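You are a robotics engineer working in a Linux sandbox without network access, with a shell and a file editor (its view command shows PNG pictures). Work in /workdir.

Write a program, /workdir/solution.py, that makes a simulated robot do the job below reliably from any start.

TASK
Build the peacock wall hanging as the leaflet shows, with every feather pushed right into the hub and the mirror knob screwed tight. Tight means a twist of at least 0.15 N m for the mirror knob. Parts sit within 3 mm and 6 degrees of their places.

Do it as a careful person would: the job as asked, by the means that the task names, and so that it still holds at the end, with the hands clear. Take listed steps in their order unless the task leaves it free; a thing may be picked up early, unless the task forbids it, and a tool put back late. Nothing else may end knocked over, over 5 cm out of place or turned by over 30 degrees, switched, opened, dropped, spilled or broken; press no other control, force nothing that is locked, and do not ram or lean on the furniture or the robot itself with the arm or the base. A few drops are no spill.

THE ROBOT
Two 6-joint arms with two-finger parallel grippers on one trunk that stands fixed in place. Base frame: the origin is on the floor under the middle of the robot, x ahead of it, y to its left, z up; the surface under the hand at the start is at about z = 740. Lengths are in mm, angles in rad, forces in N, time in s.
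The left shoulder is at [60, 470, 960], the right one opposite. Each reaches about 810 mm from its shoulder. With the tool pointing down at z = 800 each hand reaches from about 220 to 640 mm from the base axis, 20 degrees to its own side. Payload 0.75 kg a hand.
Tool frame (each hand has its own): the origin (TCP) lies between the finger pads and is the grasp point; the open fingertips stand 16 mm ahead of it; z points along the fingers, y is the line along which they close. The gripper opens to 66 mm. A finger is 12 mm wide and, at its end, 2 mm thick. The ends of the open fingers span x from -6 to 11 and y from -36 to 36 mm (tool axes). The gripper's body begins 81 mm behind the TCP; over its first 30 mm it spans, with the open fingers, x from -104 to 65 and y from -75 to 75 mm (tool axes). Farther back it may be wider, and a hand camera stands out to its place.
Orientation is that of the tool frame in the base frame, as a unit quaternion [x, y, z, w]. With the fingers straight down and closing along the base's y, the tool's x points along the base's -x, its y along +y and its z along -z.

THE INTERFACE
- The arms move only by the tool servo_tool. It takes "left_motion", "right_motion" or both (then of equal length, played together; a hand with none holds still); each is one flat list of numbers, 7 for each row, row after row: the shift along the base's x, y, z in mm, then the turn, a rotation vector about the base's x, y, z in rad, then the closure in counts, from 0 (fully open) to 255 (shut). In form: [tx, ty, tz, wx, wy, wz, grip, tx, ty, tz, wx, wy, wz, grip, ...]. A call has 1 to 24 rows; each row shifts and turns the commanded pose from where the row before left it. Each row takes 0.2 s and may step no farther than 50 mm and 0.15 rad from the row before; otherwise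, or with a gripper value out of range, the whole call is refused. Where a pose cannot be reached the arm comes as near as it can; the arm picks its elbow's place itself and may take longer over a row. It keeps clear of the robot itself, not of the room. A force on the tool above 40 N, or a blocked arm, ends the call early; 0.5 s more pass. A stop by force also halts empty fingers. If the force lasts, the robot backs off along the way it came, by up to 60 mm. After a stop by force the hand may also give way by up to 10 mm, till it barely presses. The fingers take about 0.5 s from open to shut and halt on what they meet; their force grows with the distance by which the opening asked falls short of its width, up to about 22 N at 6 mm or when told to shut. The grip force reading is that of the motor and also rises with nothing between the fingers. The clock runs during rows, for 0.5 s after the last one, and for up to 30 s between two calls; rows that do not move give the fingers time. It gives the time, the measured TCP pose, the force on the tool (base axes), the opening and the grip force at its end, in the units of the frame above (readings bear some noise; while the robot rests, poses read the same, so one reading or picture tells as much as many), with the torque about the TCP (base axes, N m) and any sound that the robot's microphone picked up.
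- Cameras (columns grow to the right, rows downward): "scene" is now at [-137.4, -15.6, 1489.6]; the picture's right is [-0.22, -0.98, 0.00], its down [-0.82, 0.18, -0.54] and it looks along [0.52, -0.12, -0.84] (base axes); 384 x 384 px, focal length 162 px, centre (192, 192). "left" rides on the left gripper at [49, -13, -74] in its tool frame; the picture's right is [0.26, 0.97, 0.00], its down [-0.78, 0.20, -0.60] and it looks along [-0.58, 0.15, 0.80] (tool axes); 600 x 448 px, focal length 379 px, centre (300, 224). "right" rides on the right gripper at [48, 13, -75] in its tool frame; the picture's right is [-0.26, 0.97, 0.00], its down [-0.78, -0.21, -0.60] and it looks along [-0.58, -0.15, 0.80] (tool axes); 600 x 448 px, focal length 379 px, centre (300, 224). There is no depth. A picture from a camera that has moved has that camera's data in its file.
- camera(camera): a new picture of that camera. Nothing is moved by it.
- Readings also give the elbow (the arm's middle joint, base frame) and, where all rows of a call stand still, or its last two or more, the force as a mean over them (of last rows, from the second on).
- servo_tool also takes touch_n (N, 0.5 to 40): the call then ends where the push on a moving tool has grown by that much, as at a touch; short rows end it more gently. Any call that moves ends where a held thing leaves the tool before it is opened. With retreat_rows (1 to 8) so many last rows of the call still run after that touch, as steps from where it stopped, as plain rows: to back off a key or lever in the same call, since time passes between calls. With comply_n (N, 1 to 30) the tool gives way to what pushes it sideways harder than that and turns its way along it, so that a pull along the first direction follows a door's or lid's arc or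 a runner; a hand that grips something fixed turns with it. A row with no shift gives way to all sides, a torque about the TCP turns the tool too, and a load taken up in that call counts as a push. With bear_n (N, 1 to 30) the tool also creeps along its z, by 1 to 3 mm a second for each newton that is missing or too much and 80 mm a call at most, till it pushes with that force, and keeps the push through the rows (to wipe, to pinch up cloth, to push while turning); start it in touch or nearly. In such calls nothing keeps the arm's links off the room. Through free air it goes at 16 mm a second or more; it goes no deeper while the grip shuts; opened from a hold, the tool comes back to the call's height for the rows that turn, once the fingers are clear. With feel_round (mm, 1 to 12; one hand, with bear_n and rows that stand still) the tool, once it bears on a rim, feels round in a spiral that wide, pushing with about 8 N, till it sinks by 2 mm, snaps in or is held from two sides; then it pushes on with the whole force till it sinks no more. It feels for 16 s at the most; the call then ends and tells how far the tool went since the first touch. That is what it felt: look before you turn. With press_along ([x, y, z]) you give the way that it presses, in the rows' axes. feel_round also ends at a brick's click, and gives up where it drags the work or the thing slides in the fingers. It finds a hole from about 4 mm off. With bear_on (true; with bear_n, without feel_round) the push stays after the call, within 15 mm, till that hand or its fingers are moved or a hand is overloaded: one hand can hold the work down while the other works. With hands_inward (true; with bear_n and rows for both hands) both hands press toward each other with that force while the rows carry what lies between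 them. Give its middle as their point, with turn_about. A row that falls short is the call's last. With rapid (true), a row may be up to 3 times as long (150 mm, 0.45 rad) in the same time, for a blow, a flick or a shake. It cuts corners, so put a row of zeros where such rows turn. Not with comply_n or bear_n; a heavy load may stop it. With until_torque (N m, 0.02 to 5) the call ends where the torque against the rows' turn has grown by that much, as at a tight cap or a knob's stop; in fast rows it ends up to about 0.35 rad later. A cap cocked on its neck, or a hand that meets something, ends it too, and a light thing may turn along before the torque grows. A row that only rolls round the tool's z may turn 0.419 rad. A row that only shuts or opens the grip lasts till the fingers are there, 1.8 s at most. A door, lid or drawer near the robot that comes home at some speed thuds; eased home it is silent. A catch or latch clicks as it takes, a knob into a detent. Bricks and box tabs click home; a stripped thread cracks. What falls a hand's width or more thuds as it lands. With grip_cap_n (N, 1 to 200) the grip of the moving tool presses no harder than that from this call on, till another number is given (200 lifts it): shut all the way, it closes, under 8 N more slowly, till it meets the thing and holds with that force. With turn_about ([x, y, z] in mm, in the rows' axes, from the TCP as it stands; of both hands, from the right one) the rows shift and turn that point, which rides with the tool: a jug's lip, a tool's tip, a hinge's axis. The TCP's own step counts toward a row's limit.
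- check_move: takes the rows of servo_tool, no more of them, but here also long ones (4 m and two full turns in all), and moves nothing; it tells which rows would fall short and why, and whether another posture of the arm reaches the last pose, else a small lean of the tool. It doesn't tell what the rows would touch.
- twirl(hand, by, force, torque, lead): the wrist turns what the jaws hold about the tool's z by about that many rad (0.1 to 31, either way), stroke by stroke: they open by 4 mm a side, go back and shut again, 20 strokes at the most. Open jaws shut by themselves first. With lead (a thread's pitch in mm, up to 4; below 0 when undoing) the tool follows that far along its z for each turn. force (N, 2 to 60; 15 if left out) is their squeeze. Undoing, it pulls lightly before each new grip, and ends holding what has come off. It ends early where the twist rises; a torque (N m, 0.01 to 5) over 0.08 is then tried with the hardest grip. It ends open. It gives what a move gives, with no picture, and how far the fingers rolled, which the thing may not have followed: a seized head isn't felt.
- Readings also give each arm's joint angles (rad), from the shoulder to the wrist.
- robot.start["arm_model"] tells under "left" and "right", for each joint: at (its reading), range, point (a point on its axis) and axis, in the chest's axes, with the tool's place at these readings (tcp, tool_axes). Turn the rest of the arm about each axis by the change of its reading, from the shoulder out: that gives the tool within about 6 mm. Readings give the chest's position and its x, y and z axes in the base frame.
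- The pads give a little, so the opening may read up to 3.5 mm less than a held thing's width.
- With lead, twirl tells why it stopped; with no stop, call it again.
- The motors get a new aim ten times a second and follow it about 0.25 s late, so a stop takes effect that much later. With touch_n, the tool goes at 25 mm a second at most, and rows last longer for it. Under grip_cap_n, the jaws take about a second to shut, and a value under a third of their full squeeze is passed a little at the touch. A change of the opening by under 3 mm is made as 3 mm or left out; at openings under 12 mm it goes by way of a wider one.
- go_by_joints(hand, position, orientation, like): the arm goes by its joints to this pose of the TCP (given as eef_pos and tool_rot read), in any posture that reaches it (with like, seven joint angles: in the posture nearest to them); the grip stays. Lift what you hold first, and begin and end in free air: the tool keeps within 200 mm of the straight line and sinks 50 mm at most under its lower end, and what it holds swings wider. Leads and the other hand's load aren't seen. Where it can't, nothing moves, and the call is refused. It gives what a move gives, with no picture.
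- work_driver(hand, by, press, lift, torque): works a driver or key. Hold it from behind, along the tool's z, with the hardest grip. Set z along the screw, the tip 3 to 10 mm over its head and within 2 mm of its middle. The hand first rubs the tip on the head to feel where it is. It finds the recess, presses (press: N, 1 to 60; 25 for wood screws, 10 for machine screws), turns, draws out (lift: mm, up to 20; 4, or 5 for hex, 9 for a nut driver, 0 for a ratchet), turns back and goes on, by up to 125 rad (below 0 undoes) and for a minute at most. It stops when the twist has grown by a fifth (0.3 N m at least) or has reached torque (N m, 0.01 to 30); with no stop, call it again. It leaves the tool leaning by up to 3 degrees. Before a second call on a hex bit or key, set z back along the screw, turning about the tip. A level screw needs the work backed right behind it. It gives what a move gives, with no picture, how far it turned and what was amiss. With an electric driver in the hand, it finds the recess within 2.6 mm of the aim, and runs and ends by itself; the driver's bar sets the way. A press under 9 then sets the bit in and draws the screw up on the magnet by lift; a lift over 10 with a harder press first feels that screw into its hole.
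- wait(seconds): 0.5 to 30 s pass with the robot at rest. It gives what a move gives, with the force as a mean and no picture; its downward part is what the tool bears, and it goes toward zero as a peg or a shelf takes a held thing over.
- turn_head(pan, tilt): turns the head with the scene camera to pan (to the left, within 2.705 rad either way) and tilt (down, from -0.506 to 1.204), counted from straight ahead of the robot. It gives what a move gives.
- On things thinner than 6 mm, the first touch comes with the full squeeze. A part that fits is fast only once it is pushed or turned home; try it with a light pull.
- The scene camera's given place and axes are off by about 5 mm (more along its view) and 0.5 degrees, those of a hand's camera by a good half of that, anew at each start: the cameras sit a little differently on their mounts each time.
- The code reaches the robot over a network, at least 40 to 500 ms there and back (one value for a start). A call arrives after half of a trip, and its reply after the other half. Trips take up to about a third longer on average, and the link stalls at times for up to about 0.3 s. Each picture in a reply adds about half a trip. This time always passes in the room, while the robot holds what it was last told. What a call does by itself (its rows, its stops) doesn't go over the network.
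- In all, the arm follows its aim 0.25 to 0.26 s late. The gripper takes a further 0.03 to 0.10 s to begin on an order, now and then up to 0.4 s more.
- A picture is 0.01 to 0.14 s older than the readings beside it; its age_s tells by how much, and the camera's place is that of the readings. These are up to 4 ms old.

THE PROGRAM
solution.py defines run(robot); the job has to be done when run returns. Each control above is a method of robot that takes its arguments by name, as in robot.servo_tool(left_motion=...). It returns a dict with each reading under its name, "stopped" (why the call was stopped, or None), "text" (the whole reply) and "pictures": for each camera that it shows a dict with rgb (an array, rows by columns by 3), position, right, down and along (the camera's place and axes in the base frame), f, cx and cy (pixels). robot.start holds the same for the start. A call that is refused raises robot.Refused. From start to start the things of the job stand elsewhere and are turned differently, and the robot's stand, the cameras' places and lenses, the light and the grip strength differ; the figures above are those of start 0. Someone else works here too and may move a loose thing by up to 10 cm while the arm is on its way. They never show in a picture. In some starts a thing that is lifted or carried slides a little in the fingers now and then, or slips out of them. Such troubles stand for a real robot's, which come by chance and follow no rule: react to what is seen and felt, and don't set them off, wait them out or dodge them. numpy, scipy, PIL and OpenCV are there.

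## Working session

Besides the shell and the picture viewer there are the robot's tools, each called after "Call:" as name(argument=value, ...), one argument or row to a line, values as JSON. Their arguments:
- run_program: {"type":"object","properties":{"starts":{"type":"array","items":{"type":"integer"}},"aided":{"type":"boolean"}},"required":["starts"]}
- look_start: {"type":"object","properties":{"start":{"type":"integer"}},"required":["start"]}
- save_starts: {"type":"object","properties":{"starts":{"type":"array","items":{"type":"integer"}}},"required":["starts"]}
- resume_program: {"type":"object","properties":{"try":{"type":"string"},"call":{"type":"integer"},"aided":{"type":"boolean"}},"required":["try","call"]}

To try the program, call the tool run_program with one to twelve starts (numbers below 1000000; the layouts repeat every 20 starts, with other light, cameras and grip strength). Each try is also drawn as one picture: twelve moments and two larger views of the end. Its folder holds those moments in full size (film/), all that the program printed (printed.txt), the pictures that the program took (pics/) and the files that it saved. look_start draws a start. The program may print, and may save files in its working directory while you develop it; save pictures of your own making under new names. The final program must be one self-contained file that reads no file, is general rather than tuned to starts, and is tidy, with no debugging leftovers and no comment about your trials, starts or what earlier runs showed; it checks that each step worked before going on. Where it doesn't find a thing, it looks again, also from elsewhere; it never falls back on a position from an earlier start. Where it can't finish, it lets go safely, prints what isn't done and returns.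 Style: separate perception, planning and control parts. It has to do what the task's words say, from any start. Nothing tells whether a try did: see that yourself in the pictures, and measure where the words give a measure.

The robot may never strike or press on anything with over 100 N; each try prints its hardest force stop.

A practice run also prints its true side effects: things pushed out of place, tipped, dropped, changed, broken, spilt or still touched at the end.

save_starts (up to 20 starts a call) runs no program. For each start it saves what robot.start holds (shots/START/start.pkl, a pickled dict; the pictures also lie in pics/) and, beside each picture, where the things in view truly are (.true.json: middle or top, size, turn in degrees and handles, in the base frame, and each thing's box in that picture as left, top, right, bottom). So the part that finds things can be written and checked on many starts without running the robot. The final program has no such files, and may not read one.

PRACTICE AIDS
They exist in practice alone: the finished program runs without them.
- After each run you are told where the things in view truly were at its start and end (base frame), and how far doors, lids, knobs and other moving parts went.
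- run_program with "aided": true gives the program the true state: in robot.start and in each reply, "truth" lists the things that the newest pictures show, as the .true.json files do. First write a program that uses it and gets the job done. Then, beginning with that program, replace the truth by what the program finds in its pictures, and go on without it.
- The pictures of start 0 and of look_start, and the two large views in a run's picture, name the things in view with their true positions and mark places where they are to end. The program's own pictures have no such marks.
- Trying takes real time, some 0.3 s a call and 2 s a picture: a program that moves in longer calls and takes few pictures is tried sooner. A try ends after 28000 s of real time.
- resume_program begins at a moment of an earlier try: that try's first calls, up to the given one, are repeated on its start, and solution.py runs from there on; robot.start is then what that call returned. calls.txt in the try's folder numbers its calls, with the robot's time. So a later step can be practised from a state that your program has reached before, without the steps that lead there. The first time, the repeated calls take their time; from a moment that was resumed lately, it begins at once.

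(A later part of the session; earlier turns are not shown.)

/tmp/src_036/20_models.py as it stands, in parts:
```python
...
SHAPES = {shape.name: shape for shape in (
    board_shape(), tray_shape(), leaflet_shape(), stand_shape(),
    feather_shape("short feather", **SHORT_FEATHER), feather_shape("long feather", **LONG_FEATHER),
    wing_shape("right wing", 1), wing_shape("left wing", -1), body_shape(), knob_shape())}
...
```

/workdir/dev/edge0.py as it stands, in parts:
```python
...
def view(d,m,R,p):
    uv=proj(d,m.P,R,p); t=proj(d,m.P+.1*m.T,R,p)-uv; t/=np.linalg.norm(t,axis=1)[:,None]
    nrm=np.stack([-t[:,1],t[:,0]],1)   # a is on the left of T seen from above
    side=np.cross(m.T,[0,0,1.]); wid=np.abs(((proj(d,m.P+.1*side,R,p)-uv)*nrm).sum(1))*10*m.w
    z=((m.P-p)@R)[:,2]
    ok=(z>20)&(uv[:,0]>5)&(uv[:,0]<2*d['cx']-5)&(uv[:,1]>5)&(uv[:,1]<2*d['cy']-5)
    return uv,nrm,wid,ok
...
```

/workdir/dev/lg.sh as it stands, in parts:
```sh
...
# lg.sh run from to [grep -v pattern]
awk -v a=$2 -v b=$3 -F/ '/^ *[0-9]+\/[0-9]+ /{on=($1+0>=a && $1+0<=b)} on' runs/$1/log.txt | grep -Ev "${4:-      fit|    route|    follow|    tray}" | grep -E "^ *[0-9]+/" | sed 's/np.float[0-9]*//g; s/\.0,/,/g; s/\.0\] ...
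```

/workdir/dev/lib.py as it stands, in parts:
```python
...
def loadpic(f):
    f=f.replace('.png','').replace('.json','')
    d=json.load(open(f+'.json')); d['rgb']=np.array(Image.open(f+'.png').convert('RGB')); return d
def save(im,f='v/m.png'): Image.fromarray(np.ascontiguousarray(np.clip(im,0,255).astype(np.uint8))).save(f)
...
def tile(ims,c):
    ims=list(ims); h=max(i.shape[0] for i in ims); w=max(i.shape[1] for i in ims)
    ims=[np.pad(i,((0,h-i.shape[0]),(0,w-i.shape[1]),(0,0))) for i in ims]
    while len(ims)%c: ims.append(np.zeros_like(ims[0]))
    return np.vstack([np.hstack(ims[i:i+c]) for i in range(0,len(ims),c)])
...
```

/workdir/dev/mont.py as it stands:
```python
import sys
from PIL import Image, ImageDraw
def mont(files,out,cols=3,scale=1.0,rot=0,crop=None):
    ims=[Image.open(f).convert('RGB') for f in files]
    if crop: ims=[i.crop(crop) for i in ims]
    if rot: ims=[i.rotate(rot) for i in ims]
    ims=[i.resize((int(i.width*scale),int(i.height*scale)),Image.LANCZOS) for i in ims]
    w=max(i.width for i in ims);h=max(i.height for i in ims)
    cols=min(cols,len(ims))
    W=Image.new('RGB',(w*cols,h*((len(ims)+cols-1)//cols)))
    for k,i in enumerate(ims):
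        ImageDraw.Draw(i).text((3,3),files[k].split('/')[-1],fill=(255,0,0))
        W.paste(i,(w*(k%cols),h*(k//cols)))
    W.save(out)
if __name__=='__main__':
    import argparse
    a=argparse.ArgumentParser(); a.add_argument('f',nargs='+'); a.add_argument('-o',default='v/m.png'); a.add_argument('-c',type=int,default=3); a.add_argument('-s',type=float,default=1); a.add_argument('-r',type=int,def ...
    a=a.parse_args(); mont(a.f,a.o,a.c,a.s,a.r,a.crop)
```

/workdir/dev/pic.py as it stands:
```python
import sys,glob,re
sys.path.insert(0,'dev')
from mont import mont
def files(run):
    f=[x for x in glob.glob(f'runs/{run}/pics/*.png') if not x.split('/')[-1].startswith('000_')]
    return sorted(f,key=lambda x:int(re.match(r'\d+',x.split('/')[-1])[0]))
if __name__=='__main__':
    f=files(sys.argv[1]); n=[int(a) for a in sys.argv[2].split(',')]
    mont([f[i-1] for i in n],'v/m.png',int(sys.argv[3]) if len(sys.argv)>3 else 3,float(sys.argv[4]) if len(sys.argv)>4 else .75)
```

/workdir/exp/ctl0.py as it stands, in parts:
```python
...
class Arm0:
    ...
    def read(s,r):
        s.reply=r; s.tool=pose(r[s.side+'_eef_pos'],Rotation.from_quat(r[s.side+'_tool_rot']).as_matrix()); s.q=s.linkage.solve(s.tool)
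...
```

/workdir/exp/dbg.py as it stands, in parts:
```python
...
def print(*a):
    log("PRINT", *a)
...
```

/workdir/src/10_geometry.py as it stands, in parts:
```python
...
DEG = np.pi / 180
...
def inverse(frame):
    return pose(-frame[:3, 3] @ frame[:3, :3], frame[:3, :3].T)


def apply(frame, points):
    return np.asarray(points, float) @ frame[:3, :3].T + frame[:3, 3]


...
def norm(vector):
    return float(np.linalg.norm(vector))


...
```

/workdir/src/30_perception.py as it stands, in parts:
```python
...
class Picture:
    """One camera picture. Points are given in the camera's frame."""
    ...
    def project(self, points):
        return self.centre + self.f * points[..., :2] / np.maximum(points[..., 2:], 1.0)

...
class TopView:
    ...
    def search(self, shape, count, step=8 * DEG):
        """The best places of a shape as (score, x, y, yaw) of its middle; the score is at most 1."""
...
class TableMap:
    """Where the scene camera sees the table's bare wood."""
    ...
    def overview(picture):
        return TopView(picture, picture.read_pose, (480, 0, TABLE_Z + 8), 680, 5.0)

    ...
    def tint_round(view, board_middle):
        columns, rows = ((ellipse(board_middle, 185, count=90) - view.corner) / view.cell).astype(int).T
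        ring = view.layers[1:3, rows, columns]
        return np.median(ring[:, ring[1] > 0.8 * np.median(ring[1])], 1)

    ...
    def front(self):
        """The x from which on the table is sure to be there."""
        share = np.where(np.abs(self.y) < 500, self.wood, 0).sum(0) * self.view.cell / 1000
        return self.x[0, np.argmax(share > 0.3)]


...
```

```bash
cd /workdir && python3 dev/pic.py 040_start52 139,140,141,142 2 0.8; grep -n "front" src/*.py; sed -n '/def free_places/,/def nudge_move/p' src/40_planning.py
```

```text
src/30_perception.py:347:    def front(self):
src/30_perception.py:549:        self.board = self.leaflet = self.front = self.tint_of_wood = None
src/30_perception.py:563:        log("survey", score, x, y, yaw / DEG, [(s, desc(t)) for s, t in trays + [leaflet]], table.front())  # DBG
src/30_perception.py:570:        self.front = min(table.front() + 40, *(apply(tray.place, tray.shape.rim)[:, 0].min() for tray in self.trays))
src/30_perception.py:576:            self.scene_error, self.front = error, self.front - error[0]
src/30_perception.py:671:        on_table = (grid[:, 0] > max(STAND_FRONT, self.front - 40)) & (np.abs(grid[:, 1]) < STAND_HALF_WIDTH - 60)
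src/40_planning.py:316:        spots = np.array(list(product(np.arange(bench.front + 30, 620, 30), np.arange(-540, 541, 30), [0])))
src/40_planning.py:324:                    if (rim[:, 0].min() > bench.front + margin and clearance(rim, higher) > 12
src/40_planning.py:344:        near = part.middle if len(takers) == 1 else np.array([self.bench.front, 0, 0])
src/40_planning.py:421:            if (min(rooms) < min(rooms[0] - 1, 3) or shift[0] < 0 and rim[:, 0].min() + shift[0] < bench.front + 10
src/40_planning.py:471:        room, overhang = clearance(rim, solids), bench.front - rim[:, 0].min()
src/40_planning.py:517:                            and tool[0, 3] > self.bench.front - 20 and self.effort(holder, tool) < 0.5
    def free_places(self, part, near, margin=10.0):
        """Places on the table, in a tray or on the board with room for a part, the nearest ones first."""
        bench, shape, solids = self.bench, part.shape, self.bench.solids([part])
        spots = np.array(list(product(np.arange(bench.front + 30, 620, 30), np.arange(-540, 541, 30), [0])))
        for spot in sorted(spots, key=lambda spot: norm((spot - near)[:2])):
            level = bench.ground(spot)
            higher = [(prism, frame) for prism, frame in solids if frame[2, 3] + prism.top > level + 3]
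            if clearance(spot[None] + UP * level, higher) > 20:
                for yaw in np.arange(0, 360, 360 if shape.round else 30) * DEG:
                    place = flat(*spot[:2], level, yaw) @ pose(-shape.middle * (1, 1, 0))
                    rim = apply(place, shape.rim)
                    if (rim[:, 0].min() > bench.front + margin and clearance(rim, higher) > 12
                            and all(abs(bench.ground(point) - level) < 1 for point in rim[::3])):
                        yield place

    def room_to_let_go(self, arm, part, grasp, place):
        tool, points = place @ grasp.release, hand_points(round(grasp.width) + 12)
        return (self.effort(arm, tool) < np.inf and self.effort(arm, raised(tool, 40), 0.03) < np.inf
                and clearance(apply(tool, points), self.obstacles(place, [part])) > 6)

    def relay_move(self, part, seats):
        """The best way to put a part down where either arm can take it for one of the seats."""
        board, moves = self.bench.board.place, []
        finals = [(grasp.cost + self.mounting_cost(arm, grasp, seat, board), arm, grasp)
                  for arm, grasp, seat in product(self.arms, GRASPS[part.shape.name], seats)
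                  if grasp.final and seat.shape is part.shape and self.fits_at_seat(grasp, seat)]
        finals = sorted((final for final in finals if final[0] < np.inf), key=lambda final: final[0])[:12]
        picks = sorted(self.picks(part, GRASPS[part.shape.name]), key=lambda pick: pick.cost)[:120]
        if not finals or not picks:
            return None
        takers = {picks[0].arm, finals[0][1]}
        near = part.middle if len(takers) == 1 else np.array([self.bench.front, 0, 0])
        for place in self.free_places(part, near):
            then = next((cost + self.effort(arm, place @ grasp.frame) for cost, arm, grasp in finals
                         if self.room_to_let_go(arm, part, grasp, place)), None)
            first = then is not None and next(
                (pick for pick in picks if self.room_to_let_go(pick.arm, part, pick.grasp, place)), None)
            if first:
                cost = RELAY_COST + first.cost + then + self.effort(first.arm, place @ first.grasp.frame)
                moves.append(Move(cost, first.arm, part, first.grasp, first.opening, place=place))
                if len(moves) > 40 or cost < RELAY_COST + picks[0].cost + finals[0][0] + 0.3:
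                    break
        return cheapest(moves)

    def pinches(self, part):
        """The ways in which a tumbled part can be taken: the pinch, the opening and the fingers' room."""
        solids, skin = self.bench.solids([part]), apply(part.place, part.shape.skin[0])
        for (point, across, width), roll, side in product(pinch_sites(part.shape), (0, 10, -10, 22, -22), (1, -1)):
            x, y, z = part.place[:3, :3] @ across * side
            slope = np.arcsin(np.clip(z, -1, 1)) + roll * DEG
            if abs(slope) > 40 * DEG or part.shape.round and roll:
                continue
            line = heading(np.arctan2(y, x)) * np.cos(slope) + UP * np.sin(slope)
            way = unit(UP - line * line[2])
            for pitch in (0, 15, -15, 30, -30, 40, -40, 46, -46):
                axes = rot(line * pitch * DEG) @ np.c_[np.cross(way, line), line, -way]
                for depth in (3.5, 1.5, -0.5):
                    tool = pose(apply(part.place, point) - way * depth, axes) @ pose(-FINGERTIP)
                    opening, room = self.room_to_pinch(tool, round(width), solids, skin)
                    if room > -1.5:
                        pinch = Pinch(part, tool, (point, across), width, way)
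                        pinch.cost += (pitch / 40) ** 2 + (3.5 - depth) / 4 + (max(0.0, 6 - room) / 2.5) ** 2
                        pinch.cost += norm(point - part.shape.centre) / 60 + (width < 10)
                        yield pinch, opening
                        break

    @staticmethod
    def room_to_pinch(tool, width, solids, skin):
        """The opening that leaves the fingers the most room beside a tumbled part and other things, and that room."""
        x, y, z = apply(inverse(tool), skin).T
        between = (z < FINGERTIP[2] + 1) & (np.abs(x - FINGERTIP[0]) < 7 + 0.3 * (FINGERTIP[2] - z))
        half, rooms = np.abs(y[between]).max(initial=width / 2), {}
        for opening in (min(66, width + more) for more in (18, 12, 7)):
            points = apply(tool, hand_points(opening))
            if (points[:, 2] - np.where(hand_points(opening)[:, 2] < -60, 5, 1.5)).min() > TABLE_Z and z.min() > -65:
                rooms[opening] = min(opening / 2 - half, clearance(points, solids),
                                     clearance(apply(tool, closing_points(opening, width)), solids, 0) + 1)
        return max(rooms.items(), key=lambda item: item[1], default=(0, -np.inf))

    def righting_move(self, part):
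        """The best way to bring a tumbled part face up to a free place, or None."""
        bench, picks = self.bench, []
        for (pinch, opening), arm in product(self.pinches(part), self.arms):
            tool = part.place @ pinch.frame
            cost = pinch.cost + self.effort(arm, tool) + self.effort(arm, raised(tool, 40), 0.03)
            cost += self.misses_near(tool)
            if cost < np.inf:
                picks.append(Move(cost, arm, part, pinch, opening))
        places = (place for place in self.free_places(part, part.middle, 70)
                  if not bench.board.covers(apply(place, part.shape.middle)))
        places = list(islice(places, 600))
        log("  righting", len(picks), len(places), sorted(round(pick.cost, 1) for pick in picks)[:3])  # DBG
        for move in sorted(picks, key=lambda pick: pick.cost)[:40]:
            for place in places:
                tool = place @ move.grasp.release
                if (self.room_to_let_go(move.arm, part, move.grasp, place) and self.effort(move.arm, tool) < 0.3
                        and clearance(apply(tool, hand_points(66)), self.obstacles(place, [part]), 6) > 18):
                    move.place = place
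                    return move
        return None

    def nudge_move(self, part):
```

View /workdir/v/m.png

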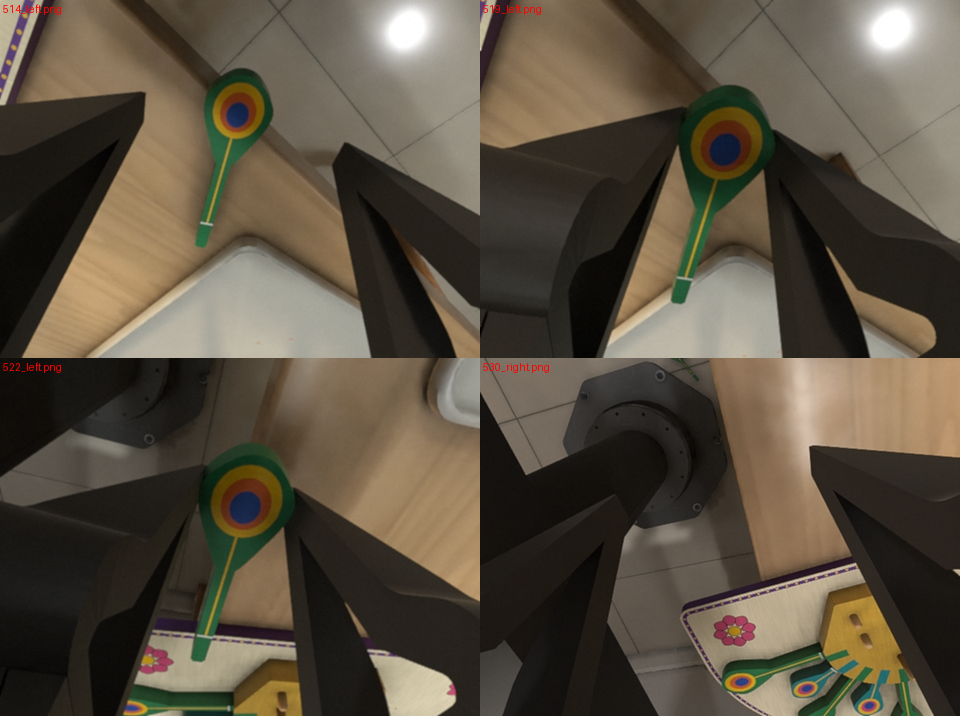

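```bash
cd /workdir && sed -n 325,375p src/30_perception.py; sed -n 540,725p src/30_perception.py; for r in runs/040_*; do echo $r $(grep -m1 "survey" $r/log.txt | sed 's/np.float[0-9]*//g' | awk '{print $NF}') $(grep -m1 "realign\|scene_error" $r/log.txt); done
```

```text
    @staticmethod
    def tint_round(view, board_middle):
        columns, rows = ((ellipse(board_middle, 185, count=90) - view.corner) / view.cell).astype(int).T
        ring = view.layers[1:3, rows, columns]
        return np.median(ring[:, ring[1] > 0.8 * np.median(ring[1])], 1)

    def find_box(self, back, half, allowed, turn=40):
        """The best place of a box that hides the wood from -back to back along x, or from 0 on, as (score, place)."""
        ticks = np.arange(-50, 51) * self.view.cell
        grid, best = np.stack(np.meshgrid(ticks, ticks), -1), (-1.0, None)
        for yaw in np.arange(-turn, turn + 1, 2) * DEG:
            x, y = np.moveaxis(grid @ rot_z(yaw)[:2, :2], -1, 0)
            outside = np.maximum(np.abs(x) - back if back else -x, np.abs(y) - half)
            kernel = outside * np.exp(-0.5 * (outside / 10) ** 2) * (back > 0 or x < 40)
            kernel = np.where(kernel > 0, kernel / kernel[kernel > 0].sum(), -kernel / kernel[kernel < 0].sum())
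            scores = cv2.filter2D(self.wood, -1, np.float32(kernel)) * allowed
            peak = np.unravel_index(scores.argmax(), scores.shape)
            if scores[peak] > best[0]:
                best = scores[peak], flat(self.x[peak], self.y[peak], TABLE_Z, yaw)
        return best

    def front(self):
        """The x from which on the table is sure to be there."""
        share = np.where(np.abs(self.y) < 500, self.wood, 0).sum(0) * self.view.cell / 1000
        return self.x[0, np.argmax(share > 0.3)]


class Belief:
    """Named groups of uncertain numbers with one common covariance."""

    def __init__(self):
        self.mean, self.cover, self.slots = np.zeros(0), np.zeros((0, 0)), {}

    def __getitem__(self, key):
        return self.mean[self.slots[key]]

    def reset(self, key, mean, doubt):
        if key not in self.slots:
            self.slots[key] = np.arange(len(mean)) + len(self.mean)
            self.mean, self.cover = np.pad(self.mean, (0, len(mean))), np.pad(self.cover, (0, len(mean)))
        slots = self.slots[key]
        self.mean[slots], self.cover[slots], self.cover[:, slots] = mean, 0, 0
        self.loosen(key, doubt)

    def loosen(self, key, doubt):
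        self.cover[self.slots[key], self.slots[key]] += np.square(doubt)

    def update(self, keys, predict, fit, gate=np.inf):
        """Takes in a fit, whose pose predict tells from these groups, unless it surprises too much."""
        slots = np.concatenate([self.slots[key] for key in keys])
                            (3, 3, 3, 0.06, 0.06, 0.08), reaches=(20, 14, 9, 5, 3, 2.5)))
        return max(fits, key=lambda fit: fit.matched)


class Bench:
    """What is known of the things on the table."""

    def __init__(self, vision):
        self.vision, self.loose, self.filled, self.last_seen = vision, [], (), {}
        self.board = self.leaflet = self.front = self.tint_of_wood = None
        self.trays, self.fixtures, self.scene_error = [], [], np.zeros(3)

    def thing(self, name, place, doubt=(30, 30, 2, 0.3)):
        return Thing(self.vision.belief, SHAPES[name]).put(place, doubt)

    def survey(self, picture):
        """Finds the board, the trays, the leaflet and the table's edge in a picture of the scene camera."""
        view = TableMap.overview(picture)
        score, x, y, yaw = view.search(SHAPES["board"], 1, 5 * DEG)[0]
        self.tint_of_wood = TableMap.tint_round(view, (x, y))
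        table = TableMap(view, self.tint_of_wood)
        trays = [table.find_box(*TRAY_HALF, (side * (table.y - y) > 150) & (table.x < 650)) for side in (1, -1)]
        leaflet = table.find_box(0, LEAFLET_HALF_WIDTH, (table.x > x + 60) & (table.x < 850) & (np.abs(table.y) < 300))
        log("survey", score, x, y, yaw / DEG, [(s, desc(t)) for s, t in trays + [leaflet]], table.front())  # DBG
        if min(score, leaflet[0], *(tray[0] for tray in trays)) < 0.5:
            return False
        self.board = self.thing("board", flat(x, y, TABLE_Z + BOARD_THICKNESS, yaw) @ pose(-SHAPES["board"].middle))
        self.trays = [self.thing("tray", place) for _, place in trays]
        self.leaflet = self.thing("leaflet", leaflet[1])
        self.fixtures = [self.leaflet, self.thing("stand", np.eye(4))]
        self.front = min(table.front() + 40, *(apply(tray.place, tray.shape.rim)[:, 0].min() for tray in self.trays))
        return True

    def realign(self, error):
        """Takes out the scene camera's error, as it shows in the board's place unless that has been moved."""
        if norm(error[:2] / (55, 25)) < 1:
            self.scene_error, self.front = error, self.front - error[0]
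            for thing in (*self.trays, self.leaflet):
                thing.put(shifted(thing.place, -error), (30, 30, 2, 0.3))

    def resurvey(self, picture):
        """Notes where a tray is now, if a picture of the scene camera shows that it has been moved."""
        table = TableMap(TableMap.overview(picture), self.tint_of_wood)
        for tray in self.trays:
            x, y, _ = tray.middle
            score, place = table.find_box(*TRAY_HALF, np.hypot(table.x - x, table.y - y) < 150, 90)
            place = shifted(place, -self.scene_error)
            log("resurvey", round(score, 2), desc(place), desc(tray.place))  # DBG
            if score > 0.5 and norm(step_between(tray.place, place) * (1, 1, 0, 0, 0, 200)) > 30:
                tray.put(place, (30, 30, 2, 0.3))

    def solids(self, without=()):
        """Every known solid with its pose."""
        things = [self.board, *self.trays, *self.fixtures, *self.loose]
        return [solid for thing in things if thing and thing not in without for solid in thing.solids(thing.place)]

    def ground(self, point):
        """The height of the surface that a part lies on at a point."""
        if self.board.covers(point):
            return TABLE_Z + BOARD_THICKNESS
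        return TABLE_Z + TRAY_FLOOR * any(tray.covers(point) for tray in self.trays)

    def mark(self, seat, filled):
        self.filled = tuple(other for other in SEATS if (filled if other is seat else other in self.filled))
        self.board.shape = board_with(self.filled)

    def seat_of(self, part):
        """The seat in which a loose part sticks, or None."""
        place = inverse(self.board.place) @ part.place
        return next((seat for seat in SEATS if seat.shape is part.shape and seat.has_taken(place)), None)

    def parts(self, shape):
        return [part for part in self.loose if part.shape is shape]

    def in_view(self, picture, thing):
        """How many of a thing's edge samples a picture should show."""
        return len(visible_edges(picture, thing.shape, inverse(self.vision.camera(picture)) @ thing.place))

    def observe(self, picture, centre, half_size):
        """Brings the loose parts in a square round a point up to date, and the trays."""
        vision = self.vision
        for tray in self.trays:
            self.refine_tray(picture, tray)
        wanted = list({seat.shape: None for seat in SEATS if seat not in self.filled})
        fits = vision.find(picture, wanted, (*centre[:2], TABLE_Z + TRAY_FLOOR + PART_THICKNESS), half_size)
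        camera, seen = vision.camera(picture), []
        taken = [(seat.shape, inverse(camera) @ self.board.place @ seat.place) for seat in self.filled]
        taken += [(part.shape, inverse(camera) @ part.place) for part in self.loose if part.tumbled]
        for fit in sorted(fits, key=lambda fit: -fit.score - fit.share):
            place = camera @ fit.frame
            log("      fit", fit.shape.name, round(fit.score, 2), fit.matched, fit.expected, desc(place))  # DBG
            if (fit.score + fit.share > 1.1 and fit.convinces()
                    and not any(fixture.covers(apply(place, fit.shape.middle)) for fixture in self.fixtures)
                    and not any(same_spot(picture, fit.shape, fit.frame, *other) for other in taken)):
                taken.append((fit.shape, fit.frame))
                seen.append(self.record(picture, fit, place))
        for part in self.loose:
            if (part not in seen and not part.tumbled and np.abs(part.middle - centre)[:2].max() < half_size
                    and self.in_view(picture, part) > 0.5 * len(part.shape.edges) and not vision.follow(picture, part)
                    and vision.fit_lying(picture, part.shape, part.place, 4).share < 0.35):
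                self.forget(part)
        log("    observe", [(p.shape.name, p.middle.round().tolist(), round(yaw_of(p.place) / DEG)) for p in seen])  # DBG

    def forget(self, part):
        self.loose = [other for other in self.loose if other is not part]
        self.last_seen[part.shape] = part.middle

    def record(self, picture, fit, place):
        middle = apply(place, fit.shape.middle)
        there = [part for part in self.loose if not part.tumbled and norm((part.middle - middle)[:2]) < 18]
        part = next((part for part in there if part.shape is fit.shape), None) or self.thing(fit.shape.name, place)
        part.put(flat(*place[:2, 3], self.ground(middle), yaw_of(place)), (10, 10, 1.5, 0.2))
        self.vision.learn(picture, part, fit)
        if part.shape.round:
            part.turn_to(yaw_of(self.board.place))
        self.loose = [other for other in self.loose if other not in there] + [part]
        return part

    def clues(self, picture, shape):
        """What a picture shows beyond the things that are known; seated feathers have some play."""
        grounds = [(thing.shape, thing.place) for thing in (*self.trays, self.board)]
        known = [(thing.shape, thing.place) for thing in (self.board, *self.loose)]
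        known += [(seat.shape, self.board.place @ seat.place @ flat(0, 0, 0, turn * DEG))
                  for seat, turn in product(self.filled, (-4, 4)) if seat.slides]
        return Clues(picture, self.vision.camera(picture), shape, grounds, known)

    def traces(self, views, centre, half_size, heights):
        """The spots round a point where views show most of a part's colour, and the area of that in square mm."""
        ticks = np.arange(-half_size, half_size + 1, 3.0)
        grid = np.stack(np.meshgrid(ticks + centre[0], ticks + centre[1], np.add(heights, TABLE_Z)), -1).reshape(-1, 3)
        x, y, _ = apply(inverse(self.leaflet.place), grid).T
        on_table = (grid[:, 0] > max(STAND_FRONT, self.front - 40)) & (np.abs(grid[:, 1]) < STAND_HALF_WIDTH - 60)
        grid = grid[on_table & ((x < -5) | (np.abs(y) > LEAFLET_HALF_WIDTH + x))]
        amounts = np.mean([view.trace(grid) for view in views], 0)
        best = np.argsort(-amounts)[:40 * len(heights)]
        return grid[best], 9 * amounts[best].sum() / len(heights)

    def make_out(self, views, shape, centre):
        """A part that lies near a point in any way, or None."""
        spots, _ = self.traces(views, centre, 105, (5, 11, 17, 23, 30))
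        if not len(spots):
            return None
        place, area = find_tumbled(views, shape, spots, TABLE_Z + (50 if any(map(self.board.covers, spots)) else 17))
        log("  EXAMINED", shape.name, "area %.0f" % area, "tilt %.0f" % (np.arccos(place[2, 2].clip(-1, 1)) / DEG), desc(place), np.ptp(apply(place, shape.rim)[:, 2]).round(), apply(place, shape.corners)[:, 2].min().round())  # DBG
        _FOUND.append((_CALLS[1], len(views), shape.name, centre, place, area))  # DBG
        return Tumbled(shape, place) if area > 100 else None

    def settled(self, part):
        """A tumbled part as one that lies flat, if it does."""
        place, rim, level = part.place, apply(part.place, part.shape.rim), self.ground(part.middle)
        if place[2, 2] < 0.99 or np.abs(rim[:, 2] - level).max() > 4.5 or np.ptp(rim[:, 2]) > 5:
            return part
        return self.thing(part.shape.name, flat(*place[:2, 3], level, yaw_of(place)), (4, 4, 1.5, 0.1))

    def refine_tray(self, picture, tray):
        """A short piece of the rim may only confirm a tray's place, for other edges look like it."""
        count = self.in_view(picture, tray)
        if count > 25:
            guesses = [(0, 0, 5), (0, 0, 12), *product((0, -20, 20), (0, -20, 20), [20])][:11 if count > 110 else 1]
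            fit = max((self.vision.fit_lying(picture, tray.shape, shifted(tray.place, (x, y, 0)), spread)
                       for x, y, spread in guesses), key=lambda fit: fit.matched)
            if fit.convinces(0.6):
                tray.stirred()
                self.vision.learn(picture, tray, fit, calibrate=False)
            log("    tray", fit.matched, fit.expected, desc(tray.place))  # DBG

    def hide_behind_board(self, picture, without=None):
        frame = inverse(self.vision.camera(picture)) @ self.board.place
        shape = board_with(tuple(seat for seat in self.filled if seat is not without))
        picture.solids = [(prism, frame @ at) for prism, at in shape.solids]
        return frame

    def check(self, picture, seat):
        """The pose of the part at a seat in the board's frame, or None if it does not show well there."""
        board = self.hide_behind_board(picture, seat)
        doubt = (4, 4, 0.15, 0.002, 0.002, 0.1) if seat.slides else (0.6, 0.6, 4, 0.03, 0.03, 0.03)
        fits = [Fit(picture, seat.shape, board @ seat.before(back), doubt) for back in (0, 5, 10, 15)]
        fit, picture.solids = max(fits, key=lambda fit: fit.matched), []
        log("    check", seat.shape.name, fit.matched, fit.expected, len(seat.shape.edges))  # DBG
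        return inverse(board) @ fit.frame if fit.convinces() and fit.matched > 0.3 * len(seat.shape.edges) else None


def same_spot(picture, shape, frame, other_shape, other_frame):
    """Whether two fitted shapes explain the same spot of a picture."""
    a, b = apply(frame, shape.middle), apply(other_frame, other_shape.middle)
    return norm(picture.project(a) - picture.project(b)) * a[2] / picture.f < 22
runs/040_start41 220.0
runs/040_start42 220.0
runs/040_start44 225.0
runs/040_start46 225.0
runs/040_start47 230.0
runs/040_start48 225.0
runs/040_start49 220.0
runs/040_start50 225.0
runs/040_start52 225.0
runs/040_start53 235.0
runs/040_start56 230.0
runs/040_start59 235.0
```

```bash
cd /workdir && sed -n 300,326p src/30_perception.py; ls runs/040_start52/pics | head -8; cat dev/lib.py | head -60; cat dev/t_tray.py; grep -n "^STAND\|^TABLE" src/*.py
```

```text
    turns = Rotation.from_euler("zxz", np.c_[spins * (not slender), np.arange(count) % 4 * np.pi / 2, yaws])
    walls = random.choice(shape.rim, count) - shape.centre * (1, 1, 0)
    places = poses(turns, random.choice(spots, count) - turns.apply(walls))
    scores = support(places)
    places = places[np.concatenate([np.argsort(-scores[side::4])[:12] * 4 + side for side in range(4)])]
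    for size, keep in zip(np.geomspace(10, 1.5, 40), np.geomspace(48, 3, 40).astype(int)):
        tries = np.r_[places, jiggled(np.tile(places, (brood // len(places), 1, 1)), size)]
        scores = support(tries).reshape(-1, len(places))
        best = scores.argmax(0) * len(places) + np.arange(len(places))
        places = tries[best[np.argsort(-scores.max(0))[:keep]]]
    return places[0], scores.max()


class TableMap:
    """Where the scene camera sees the table's bare wood."""

    def __init__(self, view, tint_of_wood):
        unlike = np.linalg.norm(view.layers[1:3] - tint_of_wood[:, None, None], axis=0)
        self.view, self.wood = view, np.float32(np.clip(1.5 - unlike / 0.12, 0, 1))
        ticks = np.arange(len(self.wood)) * view.cell
        self.x, self.y = np.meshgrid(ticks + view.corner[0], ticks + view.corner[1])

    @staticmethod
    def overview(picture):
        return TopView(picture, picture.read_pose, (480, 0, TABLE_Z + 8), 680, 5.0)

    @staticmethod
000_left.json
000_left.png
000_right.json
000_right.png
000_scene.json
000_scene.png
002_left.json
002_left.png
import pickle,sys,json,glob,time
from PIL import Image
for _f in sorted(glob.glob('src/*.py')): exec(compile(open(_f).read(),_f,'exec'))
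np.set_printoptions(precision=2, suppress=True, linewidth=190)
def loadpic(f):
    f=f.replace('.png','').replace('.json','')
    d=json.load(open(f+'.json')); d['rgb']=np.array(Image.open(f+'.png').convert('RGB')); return d
def save(im,f='v/m.png'): Image.fromarray(np.ascontiguousarray(np.clip(im,0,255).astype(np.uint8))).save(f)
def start_of(s): return pickle.load(open(f'shots/{s}/start.pkl','rb'))
def draw(pic,items,s=1,mask=True):
    im=pic.rgb.copy()
    if mask:
        e=cv2.morphologyEx(pic.blocked,cv2.MORPH_GRADIENT,np.ones((2,2)))>0; im[e]=(0,255,255)
    im=cv2.resize(im,None,fx=s,fy=s,interpolation=cv2.INTER_CUBIC).clip(0,255).astype(np.uint8)
    for shape,frame in items:
        e=visible_edges(pic,shape,frame)
        for uv in pic.project(apply(frame,e['point'])): cv2.circle(im,tuple((uv*s*16-8).astype(int)),int(10+4*s),(255,0,255),-1,cv2.LINE_AA,4)
    return im
def tile(ims,c):
    ims=list(ims); h=max(i.shape[0] for i in ims); w=max(i.shape[1] for i in ims)
    ims=[np.pad(i,((0,h-i.shape[0]),(0,w-i.shape[1]),(0,0))) for i in ims]
    while len(ims)%c: ims.append(np.zeros_like(ims[0]))
    return np.vstack([np.hstack(ims[i:i+c]) for i in range(0,len(ims),c)])
def truth_pose(t,name=None):
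    n={'peacock board':'board','peacock body':'body','mirror knob':'knob'}.get(t['name'],t['name'])
    if n=='peacock wing': n=name or 'right wing'
    if n not in SHAPES: return None,None
    sh=SHAPES[n]; R=rot_z(t['yaw']*DEG); c=np.array(t['centre'],float)-R@np.r_[sh.middle[:2],0]; c[2]=t['foot_top_z'][0]+(10 if n=='board' else 0)
    return n,pose(c,R)
def mounts(S,h):
    pic=Picture(S['pictures'][h]); m=S['arm_model'][h]
    T=pose(S[h+'_eef_pos'],nearest_rotation(np.array(m['tool_axes']).T)); M=inverse(T)@pic.read_pose
    f=Fit(pic,fingertip_shape(66),lambda x:inverse(stepped(M,x)),np.diag([3,3,3,.004,.004,.004])**2*9,reaches=(36,28,20,12,8,5,3,2.5))
    return M,inverse(f.frame)
def blockf(pic,Mt,w):
    for sd in(1,-1): pic.block(apply(inverse(Mt),finger_corners(w,sd)))
_FOUND=[]; _CALLS=[0,0]
def log(*a): pass
def desc(T): return '[%.1f %.1f %.1f | %.1f %.1f %.1f]'%(*T[:3,3],*(rotvec(T)/DEG))
exec(open('dev/rp.py').read())
for run in sys.argv[1:]:
    run=run.split('/')[-1]
    T,S=pickle.load(open(f'runs/{run}/truth.pkl','rb')); L=open(f'runs/{run}/log.txt').read().split('\n')
    sv=[l for l in L if ' survey' in l][-1]; nums=lambda s: list(map(float,re.findall(r'-?\d+\.?\d*',s)))
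    n0=min(k for k in T if T[k] and any('board' in t['name'] for t in T[k]) and sum('tray' in t['name'] for t in T[k])==2)
    tr={t['name']:t for t in T[n0]}
    ks=sorted(S); out=[]
    for name,i in (('long feather tray',0),('peacock piece tray',1)):
        c=np.array(tr[name]['centre'][:2]); e=[]
        first=[k for k in ks if S[k]['trays']]
        for k in (first[0],)+tuple(k for k in (14,40,100) if k in S):
            e.append((np.array(S[k]['trays'][i])[:2,3]-c).round().astype(int).tolist())
        out.append(e)
    b=nums(sv.split('survey')[1])[1:3]
    print(run,'board',(np.array(b)-tr['peacock board']['centre'][:2]).round().astype(int).tolist(),'L',*out[0],'R',*out[1])
src/20_models.py:12:TABLE_Z = 740.0
src/20_models.py:13:STAND_FRONT = 178.0
src/20_models.py:14:STAND_HALF_WIDTH = 700.0
src/20_models.py:15:STAND_TOP = 825.0
```

```bash
cd /workdir && cat > dev/t_front.py <<'E'
exec(open('dev/lib.py').read())
import os
ims=[]
for run in sys.argv[1:]:
    f=sorted(glob.glob(f'runs/{run}/pics/*scene.png'))[1]
    pic=Picture(loadpic(f)); view=TableMap.overview(pic)
    score,x,y,yaw=view.search(SHAPES['board'],1,5*DEG)[0]
    t=TableMap(view,TableMap.tint_round(view,(x,y)))
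    g=np.stack([t.x,t.y,np.full_like(t.x,748)],-1).reshape(-1,3)
    uv=pic.project(apply(inverse(pic.read_pose),g)).reshape(*t.x.shape,2).astype(np.float32)
    im=cv2.remap(pic.rgb,uv[...,0]-.5,uv[...,1]-.5,cv2.INTER_LINEAR)
    w=np.repeat((t.wood*255)[...,None],3,2)
    c=int((t.front()-t.x[0,0])/5)
    im=im.copy(); im[::4,c]=(255,0,0)
    ims.append(np.hstack([im[:,50:200],w[:,50:200]]))
    print(run,f,t.front(),t.x[0,50])
save(cv2.resize(tile(ims,4).astype(np.uint8),None,fx=1.3,fy=1.3))
E
python3 dev/t_front.py runs/040_start{52,41,46,47,56,59,53,50} 2>&1 | tail -3; python3 dev/t_front.py 040_start{52,41,46,47,56,59,53,50}
```

```text
    f=sorted(glob.glob(f'runs/{run}/pics/*scene.png'))[1]
      ~~~~~~~~~~~~~~~~~~~~~~~~~~~~~~~~~~~~~~~~~~~~~~~~^^^
IndexError: list index out of range
040_start52 runs/040_start52/pics/009_scene.png 225.0 50.0
040_start41 runs/040_start41/pics/009_scene.png 220.0 50.0
040_start46 runs/040_start46/pics/009_scene.png 225.0 50.0
040_start47 runs/040_start47/pics/009_scene.png 230.0 50.0
040_start56 runs/040_start56/pics/009_scene.png 230.0 50.0
040_start59 runs/040_start59/pics/009_scene.png 235.0 50.0
040_start53 runs/040_start53/pics/009_scene.png 235.0 50.0
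040_start50 runs/040_start50/pics/009_scene.png 225.0 50.0
```

View /workdir/v/m.png

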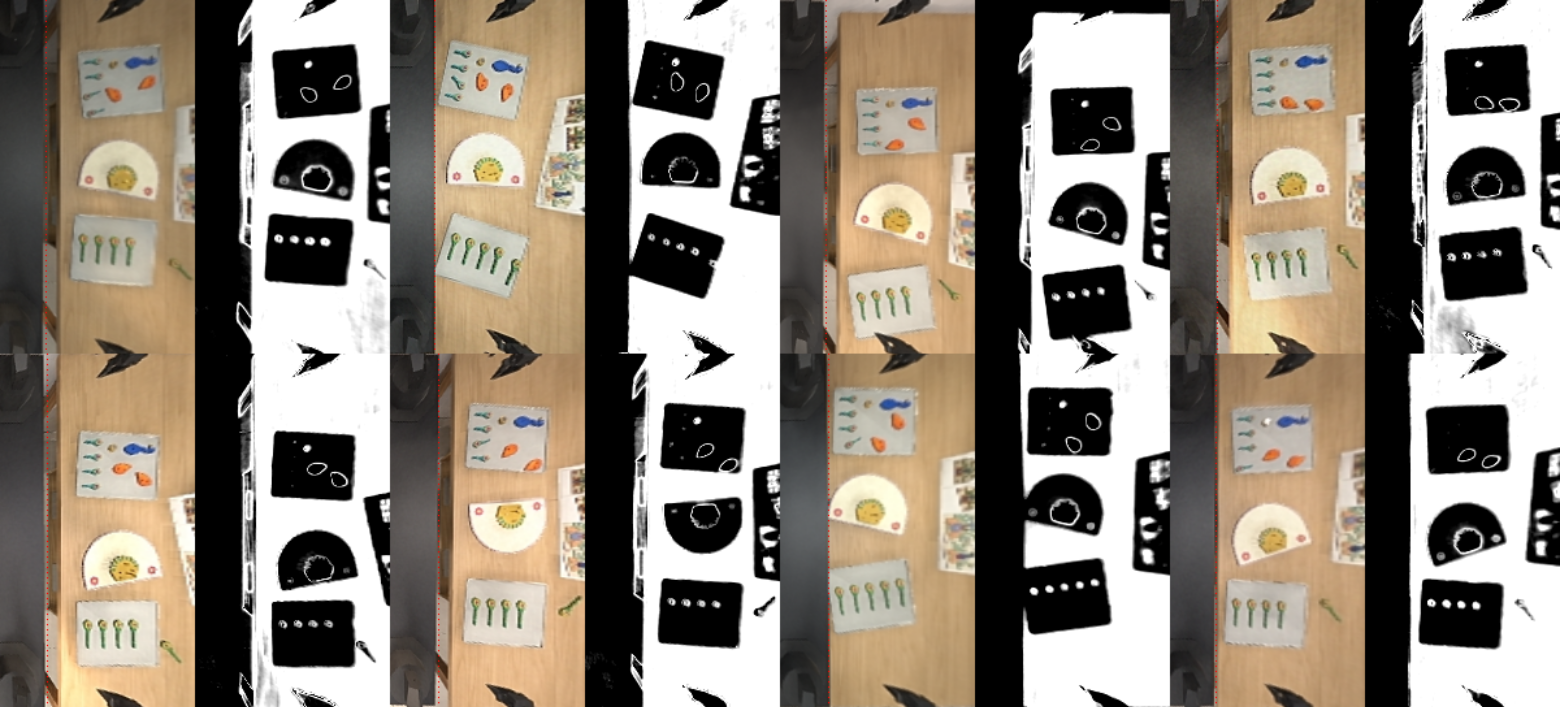

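```bash
cd /workdir && sed -n '/^class TopView/,/def search/p' src/30_perception.py; cat > dev/t_front.py <<'E'
exec(open('dev/lib.py').read())
import os
np.set_printoptions(linewidth=250)
for run in sys.argv[1:]:
    f=sorted(glob.glob(f'runs/{run}/pics/*scene.png'))[1]
    pic=Picture(loadpic(f)); view=TableMap.overview(pic)
    score,x,y,yaw=view.search(SHAPES['board'],1,5*DEG)[0]
    t=TableMap(view,TableMap.tint_round(view,(x,y)))
    rows=np.abs(t.y[:,0])<620
    c0=int((190-t.x[0,0])/5); cs=slice(c0,c0+30)
    L=view.layers[:,rows]
    d=np.abs(L[:3,:,2:]-L[:3,:,:-2])
    print(run); 
    if run==sys.argv[1]: print('x  ',' '.join('%3d'%v for v in t.x[0,cs]))
    for k in range(3): print('d%d '%k,' '.join('%3d'%v for v in np.median(d[k],0)[c0-1:c0+29]*100))
    print('w  ',' '.join('%3d'%v for v in t.wood[rows].mean(0)[cs]*100))
E
python3 dev/t_front.py 040_start{52,41,46,47,56,59,53,50}
```

```text
class TopView:
    """A square piece of a picture, redrawn as if seen from above at one height."""

    def __init__(self, picture, camera, centre, half_size, cell):
        self.cell, self.corner = cell, np.array(centre[:2]) - half_size
        ticks = np.arange(int(2 * half_size / cell)) * cell
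        grid = np.stack(np.meshgrid(ticks + self.corner[0], ticks + self.corner[1]), -1)
        points = apply(inverse(camera), np.c_[grid.reshape(-1, 2), np.full(len(ticks) ** 2, centre[2])])
        valid = np.float32(picture.shows(points).reshape(grid.shape[:2]))
        at = np.float32(picture.project(points) - 0.5).reshape(grid.shape)
        blur = 0.4 * cell * picture.f / abs(camera[2, 3] - centre[2])
        colours = tint(cv2.remap(cv2.GaussianBlur(picture.rgb, (0, 0), blur), at[..., 0], at[..., 1], cv2.INTER_LINEAR))
        self.layers = np.array([valid, *(valid * colours), valid * (colours ** 2).sum(0)])

    def search(self, shape, count, step=8 * DEG):
040_start52
x   190 195 200 205 210 215 220 225 230 235 240 245 250 255 260 265 270 275 280 285 290 295 300 305 310 315 320 325 330 335
d0    0   0   0   0   0   0   0   0   0   0   0   0   0   0   0   0   0   0   0   0   0   0   0   0   0   0   0   0   0   0
d1    0   0   0   2   3   4   3   1   1   2   1   0   1   1   3   5   3   1   2   0   0   0   0   0   0   0   0   0   0   0
d2    0   0   1   5   8   8   6   5   4   7   2   2   1   2   6  11  10   3   6   1   2   1   0   0   0   0   0   0   0   1
w     0   0   0   0   5  10  22  37  47  56  55  48  44  39  49  78  90  93 100  98 100 100  99  99  99  99  92  87  82  79
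040_start41
d0    0   0   0   0   0   0   0   0   0   0   0   0   0   0   0   0   0   0   0   0   0   0   0   0   0   0   0   0   0   0
d1    0   0   0   1   5   7   3   2   2   0   0   0   0   0   0   0   0   0   0   0   0   0   0   0   0   0   0   0   0   0
d2    0   0   0   2  11  16   9   7   6   1   0   0   0   1   1   1   1   1   0   0   0   0   0   0   0   0   0   0   0   0
w     0   0   0   0   0  17  71  85  93  90  87  84  81  77  72  70  61  56  51  49  48  47  47  46  46  45  44  43  43  43
040_start46
d0    0   0   0   0   0   0   0   0   0   0   0   0   0   0   0   0   0   0   0   0   0   0   0   0   0   0   0   0   0   0
d1    0   0   0   1   2   2   1   2   1   1   0   0   0   1   3   4   3   1   2   0   0   0   0   0   0   0   0   0   0   0
d2    0   0   0   3   5   5   4   6   3   2   2   0   1   3   6  10  10   2   4   1   1   1   0   0   0   0   0   0   0   0
w     0   0   0   0   0   3  18  31  41  49  44  37  33  34  45  76  95  94 100 100 100 100 100  99  96  93  90  86  83  79
040_start47
d0    0   0   0   0   0   0   0   0   0   0   0   0   0   0   0   0   0   0   0   0   0   0   0   0   0   0   0   0   0   0
d1    0   1   1   0   0   2   2   2   2   2   1   1   1   1   1   3   4   4   3   3   5   1   0   0   0   0   0   0   0   0
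d2    1   1   1   1   1   3   5   4   5   4   3   5   2   2   2   6  10  12  11   3   9   3   1   0   1   1   1   1   1   1
w     0   0   0   0   0   0   4   8  35  45  51  53  42  42  32  33  56  84  80  47  98  99  98  97  98  99  99  99  98  94
040_start56
d0    0   0   0   0   0   0   0   0   0   0   0   0   0   0   0   0   0   0   0   0   0   0   0   0   0   0   0   0   0   0
d1    0   0   0   1   2   1   1   2   3   3   1   0   1   1   3   5   4   1   4   4   0   0   0   0   0   0   0   0   0   0
d2    0   0   0   2   6   7   5   6   9   8   4   1   1   3   6  10  12   4   9   8   2   0   0   0   0   0   0   0   1   1
w     0   0   0   0   0   5  10  13  30  53  42  40  37  31  37  65  82  64  71  99  96  96  96  97  97  97  98  98  99  99
040_start59
d0    0   0   0   0   0   0   0   0   0   0   0   0   0   0   0   0   0   0   0   0   0   0   0   0   0   0   0   0   0   0
d1    0   0   0   0   0   0   1   3   3   3   2   1   1   0   1   1   3   3   2   2   2   2   0   0   0   0   0   0   0   0
d2    0   0   0   0   0   1   2   6   8   8   8   4   3   1   2   2   6   7   7   4   5   5   2   1   0   0   0   0   0   1
w     0   0   0   0   0   0   0   3   9  35  50  52  44  41  35  33  49  75  84  87  93  98 100 100  99 100 100  99  95  88
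040_start53
d0    0   0   0   0   0   0   0   0   0   0   0   0   0   0   0   0   0   0   0   0   0   0   0   0   0   0   0   0   0   0
d1    0   0   0   0   0   0   2   6   6   3   1   1   1   0   0   0   0   0   0   0   0   0   0   0   0   0   0   0   0   0
d2    0   0   0   0   0   0   4  11  13   8   3   4   3   1   0   0   0   0   0   0   0   0   0   0   0   0   0   0   0   0
w     0   0   0   0   0   0   0  15  25  60  71  75  67  53  51  51  50  49  49  48  46  44  44  44  44  44  44  44  45  46
040_start50
d0    0   0   0   0   0   0   0   0   0   0   0   0   0   0   0   0   0   0   0   0   0   0   0   0   0   0   0   0   0   0
d1    0   0   0   1   4   5   6   6   1   1   0   0   0   0   0   0   0   0   0   0   0   0   0   0   0   0   0   0   0   0
d2    0   0   0   2   8  11  15  15   3   2   1   2   1   1   0   0   1   0   0   0   1   1   0   0   0   0   0   0   0   0
w     0   0   0   0   0   9  26  95 100  99  98  99 100  96  90  84  80  79  79  74  62  55  52  50  48  45  43  43  43  43
```

```bash
cd /workdir && sed -n '/^def tint/,/^$/p' src/*.py; cat > dev/t_front.py <<'E'
exec(open('dev/lib.py').read())
import os
np.set_printoptions(linewidth=250)
for run in sys.argv[1:]:
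    f=sorted(glob.glob(f'runs/{run}/pics/*scene.png'))[1]
    pic=Picture(loadpic(f)); view=TableMap.overview(pic)
    score,x,y,yaw=view.search(SHAPES['board'],1,5*DEG)[0]
    t=TableMap(view,TableMap.tint_round(view,(x,y)))
    rows=np.abs(t.y[:,0])<620
    c0=int((190-t.x[0,0])/5); cs=slice(c0,c0+30)
    L=view.layers[1:4,rows]
    d=L[:,:,2:]-L[:,:,:-2]
    print(run); 
    if run==sys.argv[1]: print('x  ',' '.join('%3d'%v for v in t.x[0,cs]))
    for k in (2,): print('d%d '%k,' '.join('%3d'%v for v in np.median(d[k],0)[c0-1:c0+29]*100))
    print('n  ',' '.join('%3d'%v for v in np.median(np.linalg.norm(d,axis=0),0)[c0-1:c0+29]*100))
E
python3 dev/t_front.py 040_start{52,41,46,47,56,59,53,50}
```

```text
def tint(rgb):
    """Two channels of colour that do not depend on brightness."""
    logs = np.log(np.asarray(rgb, np.float32) + 12)
    return np.moveaxis(logs @ np.float32([[0.71, 0.41], [-0.71, 0.41], [0, -0.82]]), -1, 0)

040_start52
x   190 195 200 205 210 215 220 225 230 235 240 245 250 255 260 265 270 275 280 285 290 295 300 305 310 315 320 325 330 335
d2    0   0   0   0   0   1   2   1   2   3   0   0   0   0   2   5   6   0  -4   0   1   0   0   0   0   0   0   0   0   0
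n     0   0   1   5   9   9   7   5   6   9   4   3   2   2   7  14  12   4   9   1   3   1   0   0   0   0   0   0   1   1
040_start41
d2    0   0   0   0   1   3   3   3   3   0   0   0   0   0   0   0   0   0   0   0   0   0   0   0   0   0   0   0   0   0
n     1   1   1   3  12  18  10   8   7   1   1   1   1   1   1   1   1   1   1   1   1   1   1   1   1   1   1   0   1   1
040_start46
d2    0   0   0   0   0   1   1   2   1   0   0   0   0   1   2   5   6   0  -4   0   1   0   0   0   0   0   0   0   0   0
n     0   0   0   3   6   6   4   7   4   3   3   1   1   4   8  13  12   3   6   1   2   1   0   1   0   0   0   1   1   1
040_start47
d2    0   0   0   0   0   0   1   1   1   1   0   0   0   0   0   2   4   7   8  -3  -8   0   0   0   0   0   0   0   0   0
n     1   1   1   1   2   4   6   5   6   5   4   6   3   3   3   8  12  16  14   5  13   4   2   1   1   1   1   1   1   1
040_start56
d2    0   0   0   0   0   1   1   1   4   3   1   0   0   0   2   5   7   2  -7  -6   1   0   0   0   0   0   0   0   0   0
n     0   0   1   3   7   7   6   7  12  11   6   2   2   4   7  13  16   6  12  12   3   1   0   1   1   0   1   1   1   2
040_start59
d2    0   0   0   0   0   0   0   1   2   3   5   2   0   0   0   0   2   3   5  -1  -2  -4   0   1   0   0   0   0   0   0
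n     0   0   0   0   0   1   3   7   9   9  10   5   5   2   2   3   8   9   9   7   6   8   3   2   1   1   1   0   1   1
040_start53
d2    0   0   0   0   0   0   0   1   3   3   1   0   0   0   0   0   0   0   0   0   0   0   0   0   0   0   0   0   0   0
n     0   0   0   0   0   1   5  13  14   9   4   5   4   2   1   1   0   0   0   0   0   0   0   0   0   0   0   0   0   0
040_start50
d2    0   0   0   0   0   2   5   8   1  -1   0   1   0   0   0   0   0   0   0   0   0   0   0   0   0   0   0   0   0   0
n     0   1   1   3   9  13  18  18   4   3   1   2   2   1   1   1   1   1   1   1   1   1   1   1   1   0   1   0   0   0
```

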